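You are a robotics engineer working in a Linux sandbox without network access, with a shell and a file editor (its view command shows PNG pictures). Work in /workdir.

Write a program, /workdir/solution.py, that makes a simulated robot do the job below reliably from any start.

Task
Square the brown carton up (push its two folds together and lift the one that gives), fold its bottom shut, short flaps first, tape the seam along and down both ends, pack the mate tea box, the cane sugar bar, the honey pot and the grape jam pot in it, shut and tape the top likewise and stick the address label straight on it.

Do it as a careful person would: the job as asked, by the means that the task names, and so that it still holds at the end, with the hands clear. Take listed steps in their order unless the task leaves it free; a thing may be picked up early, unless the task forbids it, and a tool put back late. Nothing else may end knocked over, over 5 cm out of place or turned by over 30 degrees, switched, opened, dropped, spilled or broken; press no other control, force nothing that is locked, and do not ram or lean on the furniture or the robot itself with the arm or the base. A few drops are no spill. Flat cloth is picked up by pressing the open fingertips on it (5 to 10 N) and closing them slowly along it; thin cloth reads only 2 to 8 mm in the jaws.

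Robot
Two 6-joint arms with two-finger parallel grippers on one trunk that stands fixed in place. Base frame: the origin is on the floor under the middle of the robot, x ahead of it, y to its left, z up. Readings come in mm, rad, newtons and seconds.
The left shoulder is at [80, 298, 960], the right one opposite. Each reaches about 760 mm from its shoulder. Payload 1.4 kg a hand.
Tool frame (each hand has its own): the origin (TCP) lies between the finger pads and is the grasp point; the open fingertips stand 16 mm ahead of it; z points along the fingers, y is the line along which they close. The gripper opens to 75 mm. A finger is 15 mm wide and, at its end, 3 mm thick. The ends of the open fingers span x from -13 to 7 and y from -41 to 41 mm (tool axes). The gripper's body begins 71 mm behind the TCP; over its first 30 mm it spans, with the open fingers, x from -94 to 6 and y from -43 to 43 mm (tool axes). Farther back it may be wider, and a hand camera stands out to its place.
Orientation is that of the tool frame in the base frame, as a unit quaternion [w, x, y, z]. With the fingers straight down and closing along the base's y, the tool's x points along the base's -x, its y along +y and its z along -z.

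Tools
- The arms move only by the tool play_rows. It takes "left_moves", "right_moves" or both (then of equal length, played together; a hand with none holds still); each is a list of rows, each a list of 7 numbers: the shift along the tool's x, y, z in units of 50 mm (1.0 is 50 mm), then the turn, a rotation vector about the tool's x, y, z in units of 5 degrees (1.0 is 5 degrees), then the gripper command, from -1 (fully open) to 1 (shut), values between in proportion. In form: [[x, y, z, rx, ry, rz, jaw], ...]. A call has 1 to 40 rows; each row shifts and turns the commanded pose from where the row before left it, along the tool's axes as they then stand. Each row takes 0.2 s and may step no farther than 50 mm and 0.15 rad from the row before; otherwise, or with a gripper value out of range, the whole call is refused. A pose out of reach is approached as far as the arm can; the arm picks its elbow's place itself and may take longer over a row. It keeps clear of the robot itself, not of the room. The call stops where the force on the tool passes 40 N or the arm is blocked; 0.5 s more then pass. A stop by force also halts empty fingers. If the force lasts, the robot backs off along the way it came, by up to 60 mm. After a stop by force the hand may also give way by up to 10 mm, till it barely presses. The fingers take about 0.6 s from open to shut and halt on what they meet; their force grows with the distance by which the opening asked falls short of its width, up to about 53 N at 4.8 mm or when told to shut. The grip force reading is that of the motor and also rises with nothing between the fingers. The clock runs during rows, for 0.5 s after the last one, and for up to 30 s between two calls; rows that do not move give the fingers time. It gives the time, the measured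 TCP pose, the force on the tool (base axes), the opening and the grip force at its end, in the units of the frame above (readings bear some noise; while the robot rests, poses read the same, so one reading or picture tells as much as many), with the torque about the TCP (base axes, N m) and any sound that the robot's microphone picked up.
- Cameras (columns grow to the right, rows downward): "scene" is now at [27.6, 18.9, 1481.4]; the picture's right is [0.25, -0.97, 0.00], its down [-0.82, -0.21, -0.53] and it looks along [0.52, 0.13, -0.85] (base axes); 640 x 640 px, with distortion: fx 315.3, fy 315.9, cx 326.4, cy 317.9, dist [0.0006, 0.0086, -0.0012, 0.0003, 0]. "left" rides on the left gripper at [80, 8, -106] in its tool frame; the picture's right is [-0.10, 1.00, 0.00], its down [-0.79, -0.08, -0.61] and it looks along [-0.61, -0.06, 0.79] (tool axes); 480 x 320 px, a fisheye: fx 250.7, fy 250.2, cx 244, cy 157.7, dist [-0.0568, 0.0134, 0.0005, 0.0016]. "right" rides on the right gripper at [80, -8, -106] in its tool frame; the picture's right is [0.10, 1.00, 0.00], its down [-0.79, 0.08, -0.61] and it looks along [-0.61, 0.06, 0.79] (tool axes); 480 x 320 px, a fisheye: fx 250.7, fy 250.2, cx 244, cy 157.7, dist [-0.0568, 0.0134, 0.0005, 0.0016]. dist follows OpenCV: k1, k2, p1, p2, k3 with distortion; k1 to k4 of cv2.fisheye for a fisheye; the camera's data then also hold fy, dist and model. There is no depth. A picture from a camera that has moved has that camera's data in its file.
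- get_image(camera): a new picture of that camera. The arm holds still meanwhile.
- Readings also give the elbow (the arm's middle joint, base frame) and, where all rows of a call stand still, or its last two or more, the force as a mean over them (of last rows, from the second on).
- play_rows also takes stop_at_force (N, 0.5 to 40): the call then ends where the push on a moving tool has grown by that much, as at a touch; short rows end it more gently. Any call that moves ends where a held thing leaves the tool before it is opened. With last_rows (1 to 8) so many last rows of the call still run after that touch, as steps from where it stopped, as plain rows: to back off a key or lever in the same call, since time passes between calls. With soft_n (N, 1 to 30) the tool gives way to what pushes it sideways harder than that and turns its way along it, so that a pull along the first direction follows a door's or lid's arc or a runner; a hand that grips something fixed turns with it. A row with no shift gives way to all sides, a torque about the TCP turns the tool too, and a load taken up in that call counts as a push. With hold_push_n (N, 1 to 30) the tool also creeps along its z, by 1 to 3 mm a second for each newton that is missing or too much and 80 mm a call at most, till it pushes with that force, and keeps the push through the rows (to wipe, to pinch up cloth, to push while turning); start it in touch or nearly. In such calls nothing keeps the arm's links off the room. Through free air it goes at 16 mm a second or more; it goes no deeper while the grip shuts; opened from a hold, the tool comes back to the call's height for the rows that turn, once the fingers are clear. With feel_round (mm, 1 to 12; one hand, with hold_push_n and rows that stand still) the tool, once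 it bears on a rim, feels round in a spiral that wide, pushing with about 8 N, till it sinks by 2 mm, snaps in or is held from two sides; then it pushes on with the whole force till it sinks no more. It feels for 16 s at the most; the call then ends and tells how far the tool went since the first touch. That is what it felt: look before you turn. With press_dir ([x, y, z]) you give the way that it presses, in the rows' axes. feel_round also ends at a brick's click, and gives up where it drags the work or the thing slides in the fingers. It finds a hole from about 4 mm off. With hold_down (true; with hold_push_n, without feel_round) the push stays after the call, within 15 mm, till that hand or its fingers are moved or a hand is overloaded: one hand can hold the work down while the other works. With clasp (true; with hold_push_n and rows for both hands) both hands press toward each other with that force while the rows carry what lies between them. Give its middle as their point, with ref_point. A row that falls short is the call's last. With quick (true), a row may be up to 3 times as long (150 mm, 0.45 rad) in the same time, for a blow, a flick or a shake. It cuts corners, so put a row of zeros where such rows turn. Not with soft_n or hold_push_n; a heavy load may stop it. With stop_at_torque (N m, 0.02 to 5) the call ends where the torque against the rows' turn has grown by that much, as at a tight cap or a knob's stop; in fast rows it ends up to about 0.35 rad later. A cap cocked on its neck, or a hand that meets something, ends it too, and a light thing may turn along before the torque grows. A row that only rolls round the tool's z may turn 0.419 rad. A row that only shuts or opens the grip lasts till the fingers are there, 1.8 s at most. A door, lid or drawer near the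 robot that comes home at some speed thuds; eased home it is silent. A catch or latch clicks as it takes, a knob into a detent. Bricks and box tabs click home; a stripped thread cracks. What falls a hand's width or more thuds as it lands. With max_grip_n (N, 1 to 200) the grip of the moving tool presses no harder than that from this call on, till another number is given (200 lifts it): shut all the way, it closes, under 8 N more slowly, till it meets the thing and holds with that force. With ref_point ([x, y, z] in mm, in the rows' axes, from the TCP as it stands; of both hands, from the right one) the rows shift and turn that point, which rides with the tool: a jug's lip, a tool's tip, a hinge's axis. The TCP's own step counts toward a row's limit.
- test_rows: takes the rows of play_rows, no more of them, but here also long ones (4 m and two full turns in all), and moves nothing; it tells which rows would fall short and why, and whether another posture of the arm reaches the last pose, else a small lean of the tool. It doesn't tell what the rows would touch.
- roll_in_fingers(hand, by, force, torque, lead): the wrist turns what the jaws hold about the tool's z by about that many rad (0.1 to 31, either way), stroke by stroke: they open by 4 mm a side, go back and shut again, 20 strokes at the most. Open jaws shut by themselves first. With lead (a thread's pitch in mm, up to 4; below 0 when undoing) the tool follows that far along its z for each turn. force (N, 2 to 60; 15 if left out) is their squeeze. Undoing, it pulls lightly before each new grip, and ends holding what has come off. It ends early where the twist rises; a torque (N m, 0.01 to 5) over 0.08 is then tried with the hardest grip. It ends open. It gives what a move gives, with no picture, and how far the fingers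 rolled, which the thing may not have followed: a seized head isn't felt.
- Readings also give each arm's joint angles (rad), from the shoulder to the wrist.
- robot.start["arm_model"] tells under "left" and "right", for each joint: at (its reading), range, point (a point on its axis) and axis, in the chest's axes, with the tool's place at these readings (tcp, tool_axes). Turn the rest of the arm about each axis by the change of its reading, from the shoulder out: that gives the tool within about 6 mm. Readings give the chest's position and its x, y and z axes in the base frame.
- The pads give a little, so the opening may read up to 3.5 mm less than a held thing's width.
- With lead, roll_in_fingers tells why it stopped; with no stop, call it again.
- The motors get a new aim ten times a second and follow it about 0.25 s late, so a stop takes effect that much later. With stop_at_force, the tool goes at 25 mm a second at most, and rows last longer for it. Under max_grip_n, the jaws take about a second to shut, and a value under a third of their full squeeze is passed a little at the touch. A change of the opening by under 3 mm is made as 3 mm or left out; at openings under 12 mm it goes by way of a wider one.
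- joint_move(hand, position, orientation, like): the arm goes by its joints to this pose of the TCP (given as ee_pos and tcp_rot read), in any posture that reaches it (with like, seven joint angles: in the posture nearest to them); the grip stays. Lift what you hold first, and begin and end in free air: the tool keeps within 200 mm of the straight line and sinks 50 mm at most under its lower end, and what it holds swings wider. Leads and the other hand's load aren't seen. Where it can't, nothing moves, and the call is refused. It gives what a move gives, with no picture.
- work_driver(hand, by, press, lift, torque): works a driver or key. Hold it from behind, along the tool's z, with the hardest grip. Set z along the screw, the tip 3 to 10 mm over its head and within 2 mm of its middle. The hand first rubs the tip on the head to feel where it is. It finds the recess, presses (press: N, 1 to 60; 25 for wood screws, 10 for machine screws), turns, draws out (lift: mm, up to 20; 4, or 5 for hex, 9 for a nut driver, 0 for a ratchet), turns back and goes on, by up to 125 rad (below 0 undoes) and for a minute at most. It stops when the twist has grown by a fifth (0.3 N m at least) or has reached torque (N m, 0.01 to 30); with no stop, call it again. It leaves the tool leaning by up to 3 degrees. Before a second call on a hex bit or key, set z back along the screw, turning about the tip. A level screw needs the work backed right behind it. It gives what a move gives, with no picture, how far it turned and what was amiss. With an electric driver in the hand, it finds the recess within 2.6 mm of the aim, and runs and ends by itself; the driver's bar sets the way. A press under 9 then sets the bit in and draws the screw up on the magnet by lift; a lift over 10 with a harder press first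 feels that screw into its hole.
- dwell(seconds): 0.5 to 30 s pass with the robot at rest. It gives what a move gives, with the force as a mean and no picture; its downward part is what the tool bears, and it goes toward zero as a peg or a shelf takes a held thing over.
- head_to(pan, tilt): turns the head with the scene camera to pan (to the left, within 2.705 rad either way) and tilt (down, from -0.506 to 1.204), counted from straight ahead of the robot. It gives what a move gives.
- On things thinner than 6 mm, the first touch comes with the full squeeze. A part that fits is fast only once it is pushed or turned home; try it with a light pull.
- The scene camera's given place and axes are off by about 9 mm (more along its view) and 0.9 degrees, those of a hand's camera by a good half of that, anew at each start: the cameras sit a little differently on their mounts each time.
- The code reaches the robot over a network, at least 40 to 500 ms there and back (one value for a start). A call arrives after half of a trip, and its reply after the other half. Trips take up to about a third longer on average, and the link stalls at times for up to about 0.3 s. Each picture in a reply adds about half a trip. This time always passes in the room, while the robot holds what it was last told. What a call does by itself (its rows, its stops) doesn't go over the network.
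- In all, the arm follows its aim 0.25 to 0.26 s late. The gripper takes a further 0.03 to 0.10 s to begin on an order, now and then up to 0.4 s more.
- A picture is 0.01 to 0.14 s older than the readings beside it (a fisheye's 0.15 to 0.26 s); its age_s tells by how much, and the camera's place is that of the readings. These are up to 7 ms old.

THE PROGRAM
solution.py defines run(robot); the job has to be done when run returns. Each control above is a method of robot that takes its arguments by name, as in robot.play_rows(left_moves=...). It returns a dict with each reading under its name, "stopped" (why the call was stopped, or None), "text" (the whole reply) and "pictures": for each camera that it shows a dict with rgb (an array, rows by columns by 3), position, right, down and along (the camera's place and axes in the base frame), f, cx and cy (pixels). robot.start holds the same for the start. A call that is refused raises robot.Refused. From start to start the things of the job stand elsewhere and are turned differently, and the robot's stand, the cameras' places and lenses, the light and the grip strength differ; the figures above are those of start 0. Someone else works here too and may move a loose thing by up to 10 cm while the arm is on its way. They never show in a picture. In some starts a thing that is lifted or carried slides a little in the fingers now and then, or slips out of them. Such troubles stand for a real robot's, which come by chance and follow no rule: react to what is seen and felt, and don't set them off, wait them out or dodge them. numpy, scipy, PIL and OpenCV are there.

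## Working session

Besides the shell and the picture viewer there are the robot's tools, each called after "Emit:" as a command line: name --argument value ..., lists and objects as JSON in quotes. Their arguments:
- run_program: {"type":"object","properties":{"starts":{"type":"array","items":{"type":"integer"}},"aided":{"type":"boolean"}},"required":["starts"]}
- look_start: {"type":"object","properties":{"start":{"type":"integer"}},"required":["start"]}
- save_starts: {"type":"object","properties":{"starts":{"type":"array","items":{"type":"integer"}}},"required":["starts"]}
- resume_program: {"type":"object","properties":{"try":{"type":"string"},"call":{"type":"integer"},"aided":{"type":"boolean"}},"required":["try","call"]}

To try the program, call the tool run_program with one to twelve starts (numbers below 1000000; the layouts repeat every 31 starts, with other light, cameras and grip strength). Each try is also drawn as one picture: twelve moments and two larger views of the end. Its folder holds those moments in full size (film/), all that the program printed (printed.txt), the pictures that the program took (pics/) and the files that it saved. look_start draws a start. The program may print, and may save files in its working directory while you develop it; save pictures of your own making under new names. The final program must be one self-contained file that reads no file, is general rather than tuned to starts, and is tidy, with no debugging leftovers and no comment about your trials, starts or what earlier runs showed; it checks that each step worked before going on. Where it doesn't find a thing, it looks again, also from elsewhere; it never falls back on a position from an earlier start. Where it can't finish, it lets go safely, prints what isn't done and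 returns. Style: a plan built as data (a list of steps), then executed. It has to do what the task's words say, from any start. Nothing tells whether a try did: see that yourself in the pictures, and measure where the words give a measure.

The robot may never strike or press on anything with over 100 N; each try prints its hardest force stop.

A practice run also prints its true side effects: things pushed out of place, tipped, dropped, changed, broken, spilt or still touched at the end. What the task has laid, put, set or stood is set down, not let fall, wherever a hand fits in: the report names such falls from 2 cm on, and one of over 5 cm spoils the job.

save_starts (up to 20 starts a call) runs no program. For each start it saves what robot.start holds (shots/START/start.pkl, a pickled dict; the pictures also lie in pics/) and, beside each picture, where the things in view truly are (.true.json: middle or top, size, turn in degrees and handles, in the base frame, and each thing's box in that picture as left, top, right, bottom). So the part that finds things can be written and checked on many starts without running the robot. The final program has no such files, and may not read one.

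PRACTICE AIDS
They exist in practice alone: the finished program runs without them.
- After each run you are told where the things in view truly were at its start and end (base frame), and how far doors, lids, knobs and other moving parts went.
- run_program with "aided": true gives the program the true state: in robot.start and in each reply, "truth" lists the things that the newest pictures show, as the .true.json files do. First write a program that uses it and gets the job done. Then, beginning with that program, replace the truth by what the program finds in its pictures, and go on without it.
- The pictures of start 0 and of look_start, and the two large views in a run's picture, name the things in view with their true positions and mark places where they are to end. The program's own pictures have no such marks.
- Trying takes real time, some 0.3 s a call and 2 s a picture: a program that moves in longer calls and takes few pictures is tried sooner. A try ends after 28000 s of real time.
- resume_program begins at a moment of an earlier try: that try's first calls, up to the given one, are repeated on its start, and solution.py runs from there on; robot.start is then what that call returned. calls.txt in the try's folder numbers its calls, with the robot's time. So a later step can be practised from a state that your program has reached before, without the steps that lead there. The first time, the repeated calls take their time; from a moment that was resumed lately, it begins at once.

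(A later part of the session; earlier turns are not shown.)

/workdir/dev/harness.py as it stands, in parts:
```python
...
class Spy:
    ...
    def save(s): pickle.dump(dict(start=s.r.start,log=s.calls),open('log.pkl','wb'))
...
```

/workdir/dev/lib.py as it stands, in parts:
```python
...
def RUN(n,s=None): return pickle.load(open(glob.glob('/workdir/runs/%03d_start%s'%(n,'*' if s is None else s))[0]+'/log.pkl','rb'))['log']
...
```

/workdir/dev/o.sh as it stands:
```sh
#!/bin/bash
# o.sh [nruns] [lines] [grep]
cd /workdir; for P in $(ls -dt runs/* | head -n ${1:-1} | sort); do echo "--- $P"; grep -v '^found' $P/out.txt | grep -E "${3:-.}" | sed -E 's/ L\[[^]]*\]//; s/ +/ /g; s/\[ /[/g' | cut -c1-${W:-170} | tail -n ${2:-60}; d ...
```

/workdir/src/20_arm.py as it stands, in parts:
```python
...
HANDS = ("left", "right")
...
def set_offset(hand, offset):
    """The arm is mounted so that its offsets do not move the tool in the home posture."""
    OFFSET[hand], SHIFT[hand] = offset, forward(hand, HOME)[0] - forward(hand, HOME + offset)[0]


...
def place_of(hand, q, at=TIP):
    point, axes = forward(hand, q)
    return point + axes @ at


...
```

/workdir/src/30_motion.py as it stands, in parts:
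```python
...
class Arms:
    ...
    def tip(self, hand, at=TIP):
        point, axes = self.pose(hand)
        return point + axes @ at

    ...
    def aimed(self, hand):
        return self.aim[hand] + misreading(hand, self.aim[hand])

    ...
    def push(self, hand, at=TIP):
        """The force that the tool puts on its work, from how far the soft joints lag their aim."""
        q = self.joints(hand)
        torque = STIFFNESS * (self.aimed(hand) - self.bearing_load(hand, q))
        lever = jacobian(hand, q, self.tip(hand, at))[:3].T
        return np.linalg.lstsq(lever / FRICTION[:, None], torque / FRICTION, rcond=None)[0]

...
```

```bash
cd /workdir; cat dev/ex_gun.py dev/ex_turn.py
```

```text
GUN_BALLS=np.array([(-115+30*np.cos(t),55+30*np.sin(t),z,24) for t in np.arange(6)*np.pi/3 for z in (-6,6)]+[(x,24.5,0,16) for x in (-285,-260,-235,-210,-185)]+[(-50,18,z,14) for z in (-14,14)],float)
class Held:
    """tip at `point`, tool attitude `axes`, both in the thing's frame"""
    def __init__(s,point,axes,balls=GUN_BALLS,weight=4.6,centre=vec(-128,45,0)):
        s.axes=axes; s.at=s.tool(point,vec(0,0,0)); s.balls=np.c_[s.tool(point,balls[:,:3]),balls[:,3]]; s.weight=weight; s.centre=s.tool(point,centre)
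    def tool(s,point,p): return (p-point)@s.axes+TIP
def gun_axes(head,al,lean=0): return rot_z(head)@rot_x(lean)@rot_y(al)@rot_x(90)
def grip_of(rev,tilt,x=-201,side=1): return Held(vec(x,24.5,-16*side),rot_x(90-90*side)@pointing(0,tilt,0,180*rev))
def stroke(c,down=50):
    L=LENGTH/2+2; top=HEIGHT/2+CARD; r=12
    return [(L+r,top-down,(86,92)),(L+r,top-4,(80,86,92)),(L+r*.7,top+r*.7,(60,70,80,90)),(L-10,top+r,(50,60,70,80)),(L/2,top+r,(30,45,60,70)),(0,top+r,(20,30,45,60,70)),(-L/2,top+r,(20,30,45,60)),(-L+5,top+r,(20,30,40,50)),(-L-r,top-4,(10,20,30,40)),(-L-r,top-down,(10,20,30,40)),(-L-r,top-down,(65,))]
def stroke_path(h,g,c,o,e=1):
    v=c.axes[:,0]*e; hd=bearing(v)
    return Path(h,[(c.centre+v*x+Z*z,gun_axes(hd,np.array(al))@g.axes,o,0) for x,z,al in stroke(c)],22,at=g.at,extra=g.balls,stride=50)
def true_gun():
    t=SPY.T['red tape gun']; R=rot_z(t['yaw']); return np.array(t['centre'])+R@vec(143,-45.5,0),R
def gq(g,p,R,h='right'): return inverse(h,p,R@g.axes,g.at)
def take_gun(a,g,p,R,o):
    q=gq(g,p,R)[0]; a.travel('right',backed('right',q,Z*70),o,60); a.play({'right':[backed('right',q,Z*30),q]},12); a.grip('right',0); a.load['right']=g
    log('gun width',a.opening('right'))
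def drop_gun(a):
    a.load['right']=None; a.relax('right'); a.grip('right',60); a.shift('right',Z*70)
def swung(p,R,by):
    hub=p+R@vec(-115,55,0); return hub+rot_z(by)@(p-hub),rot_z(by)@R
def gun_now(a,g): 
    P,A=a.pose('right'); return P+A@g.at,A@g.axes.T
def gun_log(a,g,say=''):
    p,R=gun_now(a,g); t=SPY.T['red tape gun']; log('#%d'%SPY.n,say,'roller',p.round(),'al %.0f lean %.0f'%(-np.arcsin(R[2,0])/DEG,np.arcsin(R[2,2])/DEG),'F',a.push('right',g.at),'w',a.opening('right'),'truth-model',(np.array(t['centre'])-p-R@vec(-143,45.5,0)).round() if t['n']==SPY.n else '')
def hold_path(c,o,x=-80,h='left'):
    tl,ln,ro=grid((10,20,30,40),(0,),(0,180)); A=pointing(bearing(c.axes[:,0]),tl,ln,ro); top=c.centre+Z*(HEIGHT/2+CARD)+c.axes[:,0]*x
    p=Path(h,[(top+Z*z,A,o,abs(tl-30)/30) for z in (80,45,20,2)],75,rigid=True); log('hold',p.strain,p.picks[0]); return p
def gun_q(g,c,x,z,al,f=vec(0,0,0),y=0):
    q,m=inverse('right',c.centre+c.axes[:,0]*x+c.axes[:,1]*y+Z*z,gun_axes(bearing(c.axes[:,0]),al)@g.axes,g.at)
    assert m>2,(x,z,al,m); return loaded('right',q,c.axes@f,g.at)
def gsee(a,g,c,say=''):
    pic('scene'); p,R=gun_now(a,g); t=SPY.T['red tape gun']; cc=true_carton()
    log('#%d'%SPY.n,say,'rol',((p-cc.centre)@cc.axes).round(),'al %.0f'%(-np.arcsin(R[2,0])/DEG),'F',a.push('right',g.at)@c.axes,'w %.0f'%a.opening('right'),'t-m',((np.array(t['centre'])-p-R@vec(-143,45.5,0))@c.axes).round(),cs(cc),[k for k in SPY.T if 'tape' in k and 'gun' not in k])
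def true_roller():
    t=SPY.T['red tape gun']; return np.array(t['centre']),np.array(t['handles'][0])
def calibrate(a,g):
    pic('scene'); p,R=gun_now(a,g); c,h=true_roller(); d=unit(c-h); m=unit(R@vec(92,21,0)); Rc=from_rotvec(np.cross(m,d))@R
    pc=c+Rc@vec(143,-45.5,0); return pc-p
class Stroke:
    def __init__(s,a,g,c,off): s.a,s.g,s.c,s.off=a,g,c,off
    def now(s): p,R=gun_now(s.a,s.g); return (p+s.off-s.c.centre)@s.c.axes
    def q(s,x,z,al,f=vec(0,0,0),y=0):
        o=s.off@s.c.axes; return gun_q(s.g,s.c,x-o[0],z-o[2],al,f,y-o[1])
    def go(s,way,say='',left=None,pace=6,look=False):
        a=s.a; P={'right':[s.q(*w) for w in way]}
        if left is not None: P['left']=[left]*len(way)
        a.play(P,pace); heard=a.reply.get('heard','')
        if look: pic('scene')
        log('#%d'%SPY.n,say,s.now().round(),'F',a.push('right',s.g.at)@s.c.axes,heard,cs(true_carton()) if look else '')
def steady_path(c,o):
    tl,ln,ro,x=grid((0,15,30,45),(-45,-30,-15,0),(-90,-45,0,45,90),(-20,20,60)); A=pointing(bearing(c.axes[:,0]),tl,ln,ro); top=c.centre+Z*(HEIGHT/2+CARD)+c.axes[:,0]*x[:,None]+c.axes[:,1]*48
    p=Path('left',[(top+Z*z,A,o,abs(ln)/100+tl/150) for z in (40,2)],0,rigid=True); p.choice=np.c_[tl,ln,ro,x][p.picks[0]]; return p
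def near_sweep(g,c):
    return [Balls(*body('right',gun_q(g,c,x,z,al),22,g.balls)) for x,z,al in ((-60,66,40),(-110,66,30),(-126,0,25),(-126,0,45),(-126,0,70))]
def clasp_plan(carton,pair,roll,spot,head,obstacles,grab=vec(0,0,0),spread=60):
    """carton.axes[:,pair] is the clasp axis; it is turned by roll about it and ends heading head at spot"""
    axis=carton.axes[:,pair]; h0=bearing(axis); swing=wrap(head-h0,180); n=int(max(abs(roll),abs(swing)*1.5)/15+.99)
    att=lambda t:rot_z(swing*t)@from_rotvec(axis*roll*t*DEG)@carton.axes
    high=740+15+max(carton.moved(carton.centre,att(t)).depth() for t in np.linspace(0,1,n+1))
    end=vec(*spot,740+carton.moved(carton.centre,att(1)).depth())
    up0,up1=vec(*carton.centre[:2],high),vec(*spot,high)
    S=[(carton,30),(carton,0),(carton.moved((carton.centre+up0)/2,carton.axes),0)]+[(carton.moved(up0+(up1-up0)*t,att(t)),0) for t in np.linspace(0,1,n+1)]
    S+=[(carton.moved((up1+end)/2,att(1)),0),(carton.moved(end,att(1)),0),(carton.moved(end,att(1)),30)]
    wall={h:2*pair+int(axis[1]*SIDE[h]<0) for h in HANDS}
    def contact(c,h,gap): m,nrm,_=c.wall(wall[h]); return m+c.axes@grab+nrm*(2+gap),nrm
    obs=[obstacles+c.boxes(work=range(12)) for c,_ in S]
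    best=None
    for drv in HANDS:
        piv=OTHER[drv]; sw=np.arange(-35,41,7.5)
        tl,az,ro=grid((15,30,45,58),range(0,360,30),range(0,360,30))
        st=[]
        for (c,gap),o in zip(S,obs):
            p,nrm=contact(c,piv,gap); base=pointing(bearing(-nrm),90)
            st.append((p,base@rot_z(az)@rot_y(tl)@rot_z(ro-az),o,(tl/60)**2*.3))
        qp,_,wp=best_path(piv,st,0)
        for a0 in range(0,360,15):
            p,nrm=contact(carton,drv,0); rel=carton.axes.T@pointing(bearing(-nrm),90)@rot_z(a0)
            st=[(contact(c,drv,gap)[0],c.axes@rel@rot_y(sw),o,(sw/40)**2*.2) for (c,gap),o in zip(S,obs)]
            if min(inverse(drv,p,R)[1].max() for p,R,_,_ in st)<2.5: continue
            qd,pk,wd=best_path(drv,st,spread)
            if best is None or wd+wp<best[0]: best=wd+wp,drv,{drv:qd,piv:qp},S,a0,sw[pk],wall,(wd,wp)
    return best
def clasp_run(a,plan,carton,obstacles,f=7,spread=60):
    w,drv,Q,S,a0,sw,wall,ws=plan; log('clasp',ws,drv,a0,sw)
    for h in HANDS: a.travel(h,Q[h][0],obstacles+carton.boxes(),spread if h==drv else 0)
    pic('scene'); state('at',*HANDS)
    nrm=lambda k,h:S[k][0].wall(wall[h])[1]
    a.play({h:inverse(h,forward(h,Q[h][1])[0]-nrm(1,h)*9,forward(h,Q[h][1])[1],at=0)[0] for h in HANDS},pace=6); state('touch',*HANDS)
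    cmd=lambda ks:{h:[loaded(h,Q[h][k],-nrm(k,h)*f+Z*.6) for k in ks] for h in HANDS}
    a.play(cmd([1]),pace=6); state('clasp',*HANDS)
    a.play(cmd([2,3]),pace=12); state('lift',*HANDS); n=len(S)
    for k in range(4,n-3,3): a.play(cmd(range(k,min(k+3,n-3))),pace=20); state('turn',*HANDS); pic('scene')
    a.play(cmd([n-3,n-2]),pace=10); state('down',*HANDS)
    a.play({h:Q[h][n-2:] for h in HANDS},pace=8); pic('scene'); state('off',*HANDS)
```

View /workdir/start0/pics/000_scene.png

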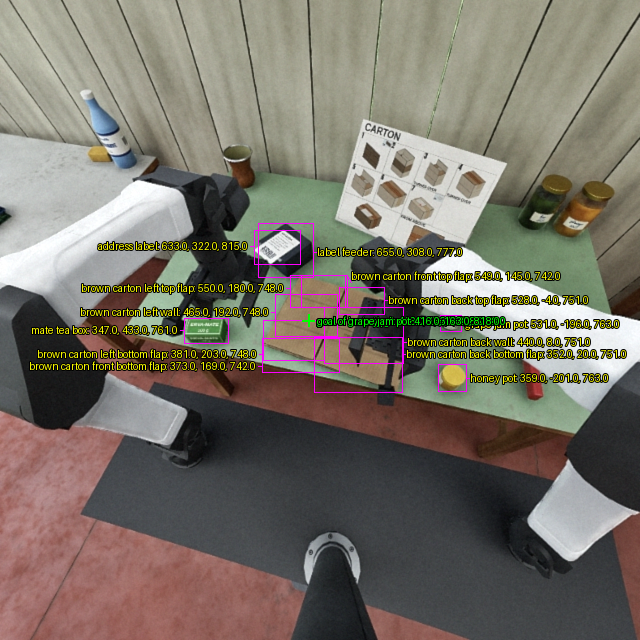

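```bash
cd /workdir; dev/o.sh 1 40; ls runs | tail -12; cat src/50_vision.py | sed -n 1,400p
```

```text
--- runs/065_start5
#39 lifted C[441 -66 773] yaw -76 up [-55 -14 0] corner 2 U[0 0 0 0] l[390 109 742] F[2 -6 -3] r[482 -240 799] F[-2 5 0] 
squeeze 9 1.0 800.0
squeeze 11 1.1 801.0
squeeze 13 1.5 802.0
squeeze 15 0.5 802.0
squeeze 17 1.3 803.0
squeeze 19 0.7 802.0
squeeze 21 3.3 803.0
squeeze 23 7.8 812.0
#52 STOP stopped in row 9 (left hand): the force on the tool passed its limit at 40 N (the readings are from after the stop); the commanded pose is now the measured one
CRASH Trouble('an arm was stopped on its way') [('main', 1611), ('do', 1596), ('square_up', 1394), ('play', 460)]
060_start13
060_start18
060_start8
061_start0
061_start3
061_start5
061_start8
062_start8
063_start3
063_start5
064_start5
065_start5
# ---------------------------------------------------------------- finding things in pictures
# A tone is log(red / green), log(blue / green) and log(green), counted from the table's own colour.

TONES = {"table": ((0, 0, -0.25), (0.1, 0.12, 0.8)), "card": ((0.33, -0.12, -0.45), (0.13, 0.15, 0.7)),
         "white": ((0.15, 0.19, 0.3), (0.1, 0.1, 0.4)), "sugar": ((0.2, 0.04, 0.25), (0.08, 0.1, 0.25)),
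         "jam": ((0.72, 0.9, -1.0), (0.3, 0.35, 0.6)), "honey": ((0.24, -0.6, 0.17), (0.13, 0.25, 0.3)),
         "tea": ((-0.3, -0.38, -0.3), (0.19, 0.24, 0.6)), "red": ((1.25, 0.15, -1.0), (0.5, 0.3, 0.7)),
         "dark": ((0.15, 0.22, -1.9), (0.25, 0.3, 0.8))}


def sample(image, pixels):
    """The picture's values at these pixels, not a number outside it."""
    flat = np.ascontiguousarray(pixels, np.float32).reshape(-1, 1, 2)
    parts = [cv2.remap(image, part, None, cv2.INTER_LINEAR, borderValue=[np.nan] * 4)
             for part in np.array_split(flat, len(flat) // 30000 + 1)]
    return np.concatenate(parts).reshape(pixels.shape[:-1] + image.shape[2:])


def tones_of(view, balls):
    """The picture's tones, not a number where these spheres hide the room."""
    light = np.log(cv2.GaussianBlur(view.rgb.astype(np.float32), (0, 0), 0.6) + 4)
    tones = np.dstack([light[..., 0] - light[..., 1], light[..., 2] - light[..., 1], light[..., 1]])
    top = sample(tones, view.project(np.column_stack(grid(range(380, 740, 12), range(-520, 520, 12), [TABLE]))))
    green = top[(top[:, 0] < -0.04) & (top[:, 1] < -0.04) & (top[:, 2] > 4.3)]
    tones -= np.median(green, axis=0) if len(green) > 30 else vec(-0.17, -0.18, 5.14)
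    hidden = np.zeros(tones.shape[:2], np.uint8)
    for part in balls:
        for ray, pixel, radius in zip(part.centres - view.position, view.project(part.centres), part.radii):
            if ray @ view.axes[:, 2] > radius + 15:
                cv2.circle(hidden, pixel.astype(int).tolist(), int(view.focal[0] * (radius + 4) / norm(ray)) + 3, 1, -1)
    tones[hidden > 0] = np.nan
    return tones


def likeness(tones, name):
    """From 0 to 1, how much each pixel has this colour."""
    middle, spread = TONES[name]
    return 1 / (1 + (((tones - np.float32(middle)) / np.float32(spread)) ** 2).sum(-1) ** 3)


def line(a, b, inside, step=8):
    """Edge points: rows of a point, the edge's direction and a direction to its inside."""
    count = max(1, int(norm(b - a) / step))
    points = a + (b - a) * ((np.arange(count) + 0.5) / count)[:, None]
    return np.stack([points, np.tile(unit(b - a), (count, 1)), unit(inside - points)], 1)


def rim(corners, step=8):
    return np.vstack([line(a, b, np.mean(corners, 0), step) for a, b in zip(corners, np.roll(corners, -1, 0))])


def disc(middle, radius):
    return rim(middle + heading(np.arange(0, 360, 15)) * radius)


def oblong(middle, length, width):
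    return rim(middle + np.array([(1, 1, 0), (-1, 1, 0), (-1, -1, 0), (1, -1, 0)]) * vec(length, width, 0) / 2)


def block(middle, size, eye):
    """The edges that bound a cuboid as it is seen from the eye."""
    half, edges = vec(*size) / 2, []
    for k, a, b in zip(*grid(range(3), (-1, 1), (-1, 1))):
        along, u, v = np.roll(np.eye(3), -int(k), 0)
        point = middle + (a * u + b * v) * half
        if a * u @ (eye - point) * (b * v @ (eye - point)) < 0:
            edges.append(line(point - along * half, point + along * half, middle))
    return np.vstack(edges)


def placed(edges, pose):
    """Edges moved to a pose on the table: x, y and yaw."""
    moved = edges @ rot_z(pose[2]).T
    moved[:, 0, :2] += pose[:2]
    return moved


def across(view, edges):
    """Where edge points lie in the picture, and the picture's direction out of the edge."""
    at, ahead, inside = view.project(np.stack([edges[:, 0] + shift for shift in (0, edges[:, 1], edges[:, 2])]))
    out = unit((ahead - at)[:, ::-1] * vec(1, -1) + 1e-9)
    return at, out * np.where((out * (inside - at)).sum(-1) > 0, -1, 1)[:, None]


def steps_found(image, at, out, reach):
    """Across each edge point, how far off the picture's value falls most, and by how much."""
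    offsets = np.arange(-reach - 1.5, reach + 1.6, 0.5)
    profile = sample(image, at[:, None] + out[:, None] * offsets[:, None])
    fall = profile[:, :-4] - profile[:, 4:]
    fall = np.nan_to_num(norm(fall) if fall.ndim == 3 else fall)
    best = (fall * np.exp(-0.5 * (offsets[2:-2] / reach) ** 2))[:, 1:-1].argmax(1) + 1
    before, peak, after = (fall[np.arange(len(at)), best + k] for k in (-1, 0, 1))
    nudge = np.clip(0.25 * (after - before) / np.maximum(2 * peak - before - after, 1e-3), -0.25, 0.25)
    return offsets[2:-2][best] + nudge, peak


def refine(model, start, spread, reaches, usable=None, first=None):
    """Fits numbers so that a model's edges lie on those in the pictures; also gives the trust in each point.

    model(numbers) lists (view, image, edges); usable(numbers) may give a weight for each edge point."""
    numbers, spread = np.array(start if first is None else first, float), np.asarray(spread, float)
    for reach in reaches:
        found = []
        for view, image, edges in model(numbers):
            at, out = across(view, edges)
            offset, strength = steps_found(image, at, out, reach)
            found.append((at + out * offset[:, None], out, np.clip(strength * 4 - 0.6, 0, 1)))
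        target, out, weight = map(np.concatenate, zip(*found))
        weight = weight * (usable(numbers) if usable else 1)

        def miss(trial):
            return ((np.vstack([view.project(edges[:, 0]) for view, _, edges in model(trial)]) - target) * out).sum(-1)

        now, change = miss(numbers), np.zeros(len(numbers))
        slope = np.column_stack([(miss(numbers + step) - now) * 50 for step in np.diag(spread / 50)])
        for _ in range(6):
            trust = weight / (1 + ((now + slope @ change) / (0.6 + reach / 4)) ** 2) ** 2
            change = -np.linalg.solve(slope.T * trust @ slope / 2 + np.eye(len(numbers)),
                                      slope.T * trust @ now / 2 + (numbers - start) / spread)
        numbers = numbers + change * spread
    return numbers, trust


class Look:
    """How a thing looks: its colour, that round it, its size and its edges for an eye in its own frame."""

    def __init__(self, colour, ground, size, edges, turns=(0, 180), solid=False):
        self.colour, self.ground, self.size, self.edges, self.turns, self.solid = colour, ground, size, edges, turns, solid

    def image(self, view):
        return 1 - likeness(view.tones, self.ground) if self.solid else likeness(view.tones, self.colour)

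    def outline(self, view, pose):
        return self.edges((view.position - vec(*pose[:2], 0)) @ rot_z(pose[2]))

    def spot(self, view, low, high):
        """The place within these bounds where a patch of the thing's colour and size stands out most."""
        x, y = np.meshgrid(*[np.arange(a - 60, b + 60, 4.0) for a, b in zip(low, high)])
        tones = sample(view.tones, view.project(np.dstack([x, y, np.full(x.shape, TABLE + self.size[2])])))
        colour, ground = (np.nan_to_num(likeness(tones, name)) for name in (self.colour, self.ground))
        inner, outer = (int(self.size[1] / 4),) * 2, (int(self.size[0] / 4) + 12,) * 2
        score = (cv2.blur(colour, inner) + 0.3 * cv2.blur(ground - colour, outer))[15:-15, 15:-15]
        best = np.unravel_index(score.argmax(), score.shape)
        return vec(x[15:, 15:][best], y[15:, 15:][best])

    def find(self, view, low, high):
        """The thing's pose within these bounds, and how much of its outline shows there (0 to 1)."""
        image, middle, options = self.image(view), self.spot(view, low, high), []
        shifts = np.column_stack(grid(*[np.linspace(-1, 1, 15) * (12 + self.size[1] / 6)] * 2, [0]))
        centre = vec(*middle, TABLE + self.size[2])
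        moves = view.project(centre + shifts) - view.project(centre)
        for yaw in np.arange(*self.turns, 900 / self.size[0]):
            at, out = across(view, placed(self.outline(view, (*middle, yaw)), (*middle, yaw)))
            fall = sum(sample(image, at - out * d + moves[:, None]) - sample(image, at + out * d + moves[:, None])
                       for d in (1.5, 3.5))
            scores = np.nan_to_num(fall).mean(1)
            options.append((scores.max(), vec(*middle + shifts[scores.argmax(), :2], yaw)))
        pose = max(options, key=lambda option: option[0])[1]
        edges = self.outline(view, pose)
        pose, trust = refine(lambda pose: [(view, image, placed(edges, pose))], pose, (10, 10, 10), (5, 3, 2))
        return pose, trust.mean()


def box_look(colour):
    size = GOODS[colour]
    return Look(colour, "table", size, lambda eye: block(Z * (TABLE + size[2] / 2), size, eye), solid=True)


def pot_look(colour):
    return Look(colour, "table", GOODS[colour], lambda eye: disc(Z * (TABLE + 45), 25.5), turns=(0, 1))


def flat_edges(eye):
    """The flat carton's outline: that of its lower layer toward the eye, and that of its upper layer elsewhere."""
    edges = []
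    for side in (1, -1):
        long, short = side * eye[1] > 126, side * eye[0] > 186
        height = 1 if short else 11 + 2 * side
        ends = [((-180, 126.5), (32, 126.5), 0), ((40, 126.5), (180, 126.5), 9)] if long else [
            ((-180, 126.5), (-40, 126.5), 4), ((-30, 126.5), (180, 126.5), 13)]
        ends += [((side * x, a), (side * x, b), height) for x, a, b in ((183, -120, -56), (186, -46, 46), (183, 56, 120))]
        edges += [line(vec(a[0], a[1] * side, TABLE + z), vec(b[0], b[1] * side, TABLE + z), Z * TABLE) for a, b, z in ends]
    return np.vstack(edges)


LOOKS = {"flat": Look("card", "table", (370, 251, 11), flat_edges),
         "tea": box_look("tea"), "sugar": box_look("sugar"),
         "honey": pot_look("honey"), "jam": pot_look("jam"),
         "label": Look("white", "dark", (114, 76, 75), lambda eye: oblong(Z * (TABLE + 75), 114, 76), turns=(-85, 85)),
         "gun": Look("red", "table", (72, 72, 57), lambda eye: np.vstack(
             [disc(Z * (TABLE + 57), 36), block(vec(-121, -30.5, TABLE + 29), (118, 19, 36), eye)]), turns=(0, 360))}
WORK_AREA = ((290, -620), (730, 580))


def find_leaflet(view):
    """The middle of the foot of the biggest white thing behind the work, and its yaw."""
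    behind = np.zeros(view.rgb.shape[:2], np.uint8)
    corners = np.column_stack(grid((600, 1150), (-550, 500), (TABLE, TABLE + 280)))
    cv2.fillConvexPoly(behind, cv2.convexHull(view.project(corners).astype(np.int32)), 1)
    _, labels, stats, _ = cv2.connectedComponentsWithStats(behind * (likeness(view.tones, "white") > 0.6))
    pixels = np.argwhere(labels == 1 + stats[1:, cv2.CC_STAT_AREA].argmax())[:, ::-1]
    left, right = view.at_height(pixels[(pixels @ np.array([(-0.6, 0.6), (1, 1)])).argmax(0)], TABLE)
    return vec(*(left + right)[:2] / 2, bearing(left - right) - 90)


def right_way_round(view, pose):
    """The flat carton's pose, turned half round if the slots between its flaps show there."""
    slots = np.stack(np.broadcast_arrays(np.arange(-39, -26, 2), np.r_[-115:-55:8, 60:120:8][:, None], 12), -1)
    poses = [pose, vec(*pose[:2], wrap(pose[2] + 180))]
    return min(poses, key=lambda pose: np.nanmean(sample(view.tones, view.project(
        slots @ rot_z(pose[2]).T + vec(*pose[:2], TABLE)))[..., 2].min(-1)))


PANEL_CORNERS = np.array([(0, 1, 1), (0, -1, 1), (0, -1, -1), (0, 1, -1)])


def panel_corners(boxes):
    return np.array([box.centre + PANEL_CORNERS * box.half @ box.axes.T for box in boxes])


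def panel_edges(boxes):
    corners, parts = panel_corners(boxes), np.linspace(0.06, 0.94, 12)[:, None, None, None]
    along = np.roll(corners, -1, 1) - corners
    points = corners + along * parts
    return np.stack(np.broadcast_arrays(points, unit(along), unit(corners.mean(1, keepdims=True) - points)), -2).reshape(-1, 3, 3)


def in_sight(eye, points, boxes):
    """Which of the points no panel hides."""
    seen = np.ones(len(points), bool)
    for box in boxes:
        start, way = (points - box.centre) @ box.axes, unit(eye - points) @ box.axes
        far = -start[:, 0] / np.where(abs(way[:, 0]) > 1e-6, way[:, 0], 1e-6)
        seen &= (far < 5) | (np.abs(start + way * far[:, None]) > box.half + 2)[:, 1:].any(1)
    return seen


def silhouette(view, boxes):
    mask = np.zeros(view.rgb.shape[:2], np.uint8)
    for corners in view.project(panel_corners(boxes)):
        cv2.fillConvexPoly(mask, np.rint(corners * 16).astype(np.int32), 1, shift=4)
    return mask


def fit_carton(view, expected):
    """The carton's place, corner and upper flaps in the scene picture, and how much of it looks like card."""
    upright = expected.axes[2, 2] > 0.7
    cover = np.nan_to_num(likeness(view.tones, "card") - likeness(view.tones, "table") - likeness(view.tones, "white") / 2)
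    shades = view.tones * np.float32((3, 2, 1.5))

    def state(numbers):
        x, y, turn, corner, *upper = numbers
        height = expected.centre[2] if upright else TABLE + CARD / 2 + np.sin(corner * DEG) * WIDTH / 2
        return expected.but(centre=vec(x, y, height), axes=rot_z(turn) @ expected.axes, corner=corner, upper=upper)

    def best_shift(numbers):
        carton = state(numbers)
        mask = silhouette(view, carton.boxes())
        left, top, wide, high = cv2.boundingRect(mask)
        window = np.pad(cover, 45)[top:top + high + 90, left:left + wide + 90]
        _, score, _, at = cv2.minMaxLoc(cv2.matchTemplate(window, np.float32(mask[top:top + high, left:left + wide]), cv2.TM_CCORR))
        return score, np.r_[view.at_height(view.project(carton.centre) + at - 45, carton.centre[2])[:2], numbers[2:]]

    def evidence(numbers):
        boxes = state(numbers).boxes()
        edges = panel_edges(boxes)
        edges = edges[in_sight(view.position, edges[:, 0], boxes)]
        strength = steps_found(shades, *across(view, edges), 1)[1]
        return (np.minimum(strength, 0.45) - 0.22).sum() + (cover * silhouette(view, boxes)).sum() / 25

    def scan(numbers, index, values):
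        return max((np.r_[numbers[:index], value, numbers[index + 1:]] for value in values), key=evidence)

    def visible(numbers):
        boxes = state(numbers).boxes()
        return in_sight(view.position, panel_edges(boxes)[:, 0], boxes)

    def settled(numbers, reaches):
        return refine(lambda numbers: [(view, shades, panel_edges(state(numbers).boxes()))], numbers,
                      [8, 8, 5, 5] + [8 if upright else 0.5] * 4, reaches, visible)[0]

    numbers = vec(*expected.centre[:2], 0, expected.corner, *expected.upper)
    corners = expected.corner + np.arange(-30, 31, 10) if upright else np.r_[2, 15:121:12]
    for turns, corners in ((range(-40, 41, 8), corners), (range(-6, 7, 2), None)):
        corners = numbers[3] + np.arange(-6, 7, 3) if corners is None else corners
        numbers = max((best_shift(np.r_[numbers[:2], numbers[2] + turn, max(2, corner), numbers[4:]])
                       for turn in turns for corner in corners), key=lambda option: option[0])[1]
    numbers = settled(numbers, (5, 3))
    for index in range(4, 8) if upright else ():
        numbers = scan(numbers, index, range(-16, 101, 4))
    carton = state(settled(numbers, (4, 3, 2)))
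    carton.corner = max(2, carton.corner)
    mask = silhouette(view, carton.boxes()) > 0
    return carton, 1 - np.nanmean(likeness(view.tones[mask], "table") + likeness(view.tones[mask], "white")) * 4
```

```bash
cd /workdir; cat >> dev/lib.py <<'EOF'
import base64
def thaw(v):
    if isinstance(v,list): return [thaw(x) for x in v]
    if isinstance(v,dict):
        d={k:thaw(x) for k,x in v.items() if k!='__c'}
        if '__c' not in v: return d
        o=object.__new__(globals()[v['__c']]); o.__dict__.update(d); return o
    return v
def SNAP(e):
    d=thaw(pickle.loads(base64.b64decode(e['snap']))); off=d['_cal'][0]
    for h in HANDS: set_offset(h,off[h])
    return d
def dump(n,s,first,last,hands=HANDS):
    for e in RUN(n,s):
        if first<=e['n']<=last and e['name']!='get_image':
            d=SNAP(e); a=object.__new__(Arms); a.reply=e['reply']; a.aim=e['aim']; a.load=d['_load']; r=a.reply; o='#%d t%.0f'%(e['n'],r['time_s'])
            for h in hands:
                o+=' | %s%s lag%s F%s M%s w%.0f'%(h[0],a.tip(h).round().astype(int),(place_of(h,a.aimed(h))-a.tip(h)).round().astype(int),a.push(h).round().astype(int),np.round(r[h+'_ft_force']).astype(int),r[h+'_gripper_width'])
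            print(o.replace('  ',' ').replace('  ',' ').replace('[ ','['),r.get('heard',''),(r.get('stopped') or '')[:40])
EOF
cd dev; python3 -c "
from lib import *
dump(65,5,36,60)"; ls ../runs/065_start5 ../runs/065_start5/film
```

```text
#36 t96 | l[387 117 741] lag[1 -4 -4] F[1 -3 -5] M[-5 3 4] w0 | r[483 -253 743] lag[2 2 4] F[0 0 0] M[1 0 -1] w0  
#37 t98 | l[390 109 742] lag[7 -13 5] F[1 -5 -3] M[-2 4 2] w0 | r[480 -246 745] lag[-10 20 7] F[-1 4 0] M[3 -5 0] w0  
#38 t100 | l[390 109 742] lag[8 -15 6] F[2 -6 -3] M[-1 6 3] w0 | r[482 -240 799] lag[-16 29 10] F[-2 5 0] M[3 -6 -1] w0  
#40 t103 | l[390 109 742] lag[10 -21 10] F[2 -8 -3] M[-2 8 4] w0 | r[481 -239 800] lag[-21 38 10] F[-2 7 -1] M[1 -8 0] w0  
#41 t104 | l[390 109 742] lag[13 -27 14] F[3 -9 -4] M[-2 9 4] w0 | r[480 -239 801] lag[-26 46 11] F[-2 9 -1] M[2 -8 1] w0  
#42 t105 | l[390 108 742] lag[15 -32 18] F[3 -11 -4] M[-5 11 3] w0 | r[480 -238 802] lag[-32 53 13] F[-3 11 -1] M[4 -12 2] w0  
#43 t106 | l[390 108 742] lag[18 -38 22] F[3 -13 -5] M[-6 12 4] w0 | r[479 -237 802] lag[-37 61 16] F[-4 13 -2] M[8 -16 1] w0  
#44 t107 | l[391 107 743] lag[19 -43 26] F[4 -15 -5] M[-1 14 3] w0 | r[478 -237 803] lag[-42 69 17] F[-4 15 -2] M[7 -16 2] w0  
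#45 t108 | l[391 107 743] lag[21 -49 31] F[4 -16 -5] M[-4 17 4] w0 | r[478 -236 802] lag[-47 76 20] F[-4 17 -2] M[7 -18 2] w0  
#46 t109 | l[391 107 743] lag[23 -55 35] F[5 -18 -6] M[-4 17 3] w0 | r[476 -234 803] lag[-51 82 23] F[-5 18 -2] M[7 -17 0] w0  
#47 t110 | l[391 107 743] lag[24 -60 40] F[5 -20 -6] M[-5 19 6] w0 | r[473 -225 812] lag[-53 80 17] F[-4 20 -5] M[6 -20 7] w0  
#48 t113 | l[390 110 742] lag[6 -12 4] F[1 -5 -3] M[1 5 4] w0 | r[473 -210 842] lag[-12 23 5] F[-1 4 -1] M[2 -5 1] w0  
#49 t115 | l[384 112 750] lag[14 -14 15] F[1 -2 2] M[-2 4 -4] w0 | r[469 -181 865] lag[-12 19 0] F[-1 4 -2] M[2 -4 2] w0  
#50 t117 | l[391 93 746] lag[14 -25 18] F[1 -6 0] M[-2 6 -1] w0 | r[474 -183 876] lag[-14 18 -5] F[-1 4 -3] M[2 -5 4] w0  
#51 t118 | l[392 82 742] lag[21 -47 22] F[3 -12 -6] M[-8 14 6] w0 | r[478 -183 880] lag[-19 20 -14] F[0 5 -6] M[1 -7 9] w0  
#52 t121 | l[389 88 742] lag[32 -87 21] F[12 -38 -26] M[-1 2 0] w0 | r[485 -193 881] lag[-25 25 -20] F[0 7 -9] M[0 -1 0] w0  stopped in row 9 (left hand): the force 
../runs/065_start5:
calls.txt
film
film.png
log.pkl
out.txt
pics
printed.txt
solution.py

../runs/065_start5/film:
00_70s.png
01_83s.png
02_88s.png
03_88s.png
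04_93s.png
05_100s.png
06_100s.png
07_106s.png
08_113s.png
09_113s.png
10_121s.png
11_121s.png
```

```bash
cd /workdir; cat dev/vis.py | head -30; python3 - <<'EOF'
from PIL import Image
ims=[Image.open(f'runs/065_start5/film/{n}.png') for n in ('08_113s','10_121s')]
print(ims[0].size)
W,H=ims[0].size
o=Image.new('RGB',(W*2,H))
for i,im in enumerate(ims): o.paste(im,(i*W,0))
o.thumbnail((1200,700)); o.save('v/a.png')
EOF
```

```text
from lib import *
CORN=np.array([(a,b,c) for a in(-.5,.5) for b in(-.5,.5) for c in(-.5,.5)])
EDG=[(i,j) for i in range(8) for j in range(i) if bin(i^j).count('1')==1]
def wire(im,v,box,col=(255,0,255),s=1):
    c=box.centre+(CORN*2*box.half)@box.axes.T
    for i,j in EDG: cv2.polylines(im,[(((v.project(np.linspace(c[i],c[j],8))+.5)*s-.5)*16).clip(-1e5,1e5).astype(np.int32)],False,col,1,cv2.LINE_AA,4)
def big(v,s=2): return cv2.resize(np.ascontiguousarray(v.rgb),None,fx=s,fy=s,interpolation=cv2.INTER_CUBIC)
def mont(ims,cols,name='a',width=None):
    if width: ims=[cv2.resize(i,None,fx=width/i.shape[1],fy=width/i.shape[1],interpolation=cv2.INTER_AREA if width<i.shape[1] else cv2.INTER_CUBIC) for i in ims]
    ims=[np.dstack([i]*3) if i.ndim==2 else i for i in ims]
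    H=max(i.shape[0] for i in ims); W=max(i.shape[1] for i in ims); M=np.zeros((H*((len(ims)+cols-1)//cols),W*cols,3),np.uint8)
    for k,i in enumerate(ims): M[k//cols*H:k//cols*H+i.shape[0],k%cols*W:k%cols*W+i.shape[1]]=i
    cv2.imwrite('/workdir/v/%s.png'%name,M[:,:,::-1]); print(M.shape)
from scipy.optimize import least_squares
def START(i): return pickle.load(open(f'/workdir/shots/{i}/start.pkl','rb'))
def true_view(i,cam):
    v=View(START(i)['pictures'][cam]); T=json.load(open(f'/workdir/shots/{i}/pics/000_{cam}.true.json'))['things']; H,W=v.rgb.shape[:2]
    obs=[(t['centre']+(CORN*t['size'])@rot_z(t['yaw']).T,np.array(t['box'],float)) for t in T if 'box' in t and len(t.get('size',()))==3]
    def res(x):
        w=v.moved(x); r=[]
        for c,b in obs:
            u=w.project(c); r+=list((np.r_[u.min(0),u.max(0)]-b)*((b>1)&(b<vec(W,H,W,H)-2)))
        return np.r_[r,x/vec(8,8,8,1,1,1)*(.4 if cam=='scene' else .1)]
    f=least_squares(res,np.zeros(6),loss='soft_l1'); w=v.moved(f.x); w.err=f.x; w.rms=np.sqrt((f.fun**2).mean()); w.n=len(obs); return w
def rect(c,yaw,a,b,z): return [vec(*c[:2],z)+rot_z(yaw)@vec(i*a/2,j*b/2,0) for i,j in((1,1),(-1,1),(-1,-1),(1,-1))]
def known_edges(T):
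    E={}; t=T['inside'] if 'inside' in T else T['brown carton inside']; yaw=t['yaw']; c=np.array(t['top'])+rot_z(yaw)@vec(75,44.5,0)
    E['card']=rim(rect(c,yaw,370,251,751),10)
    for k,n in(('honey','honey pot'),('jam','grape jam pot')):
        if n in T: E[k]=rim(vec(*T[n]['centre'][:2],785)+heading(np.arange(0,360,18))*25.5)
(640, 400)
```

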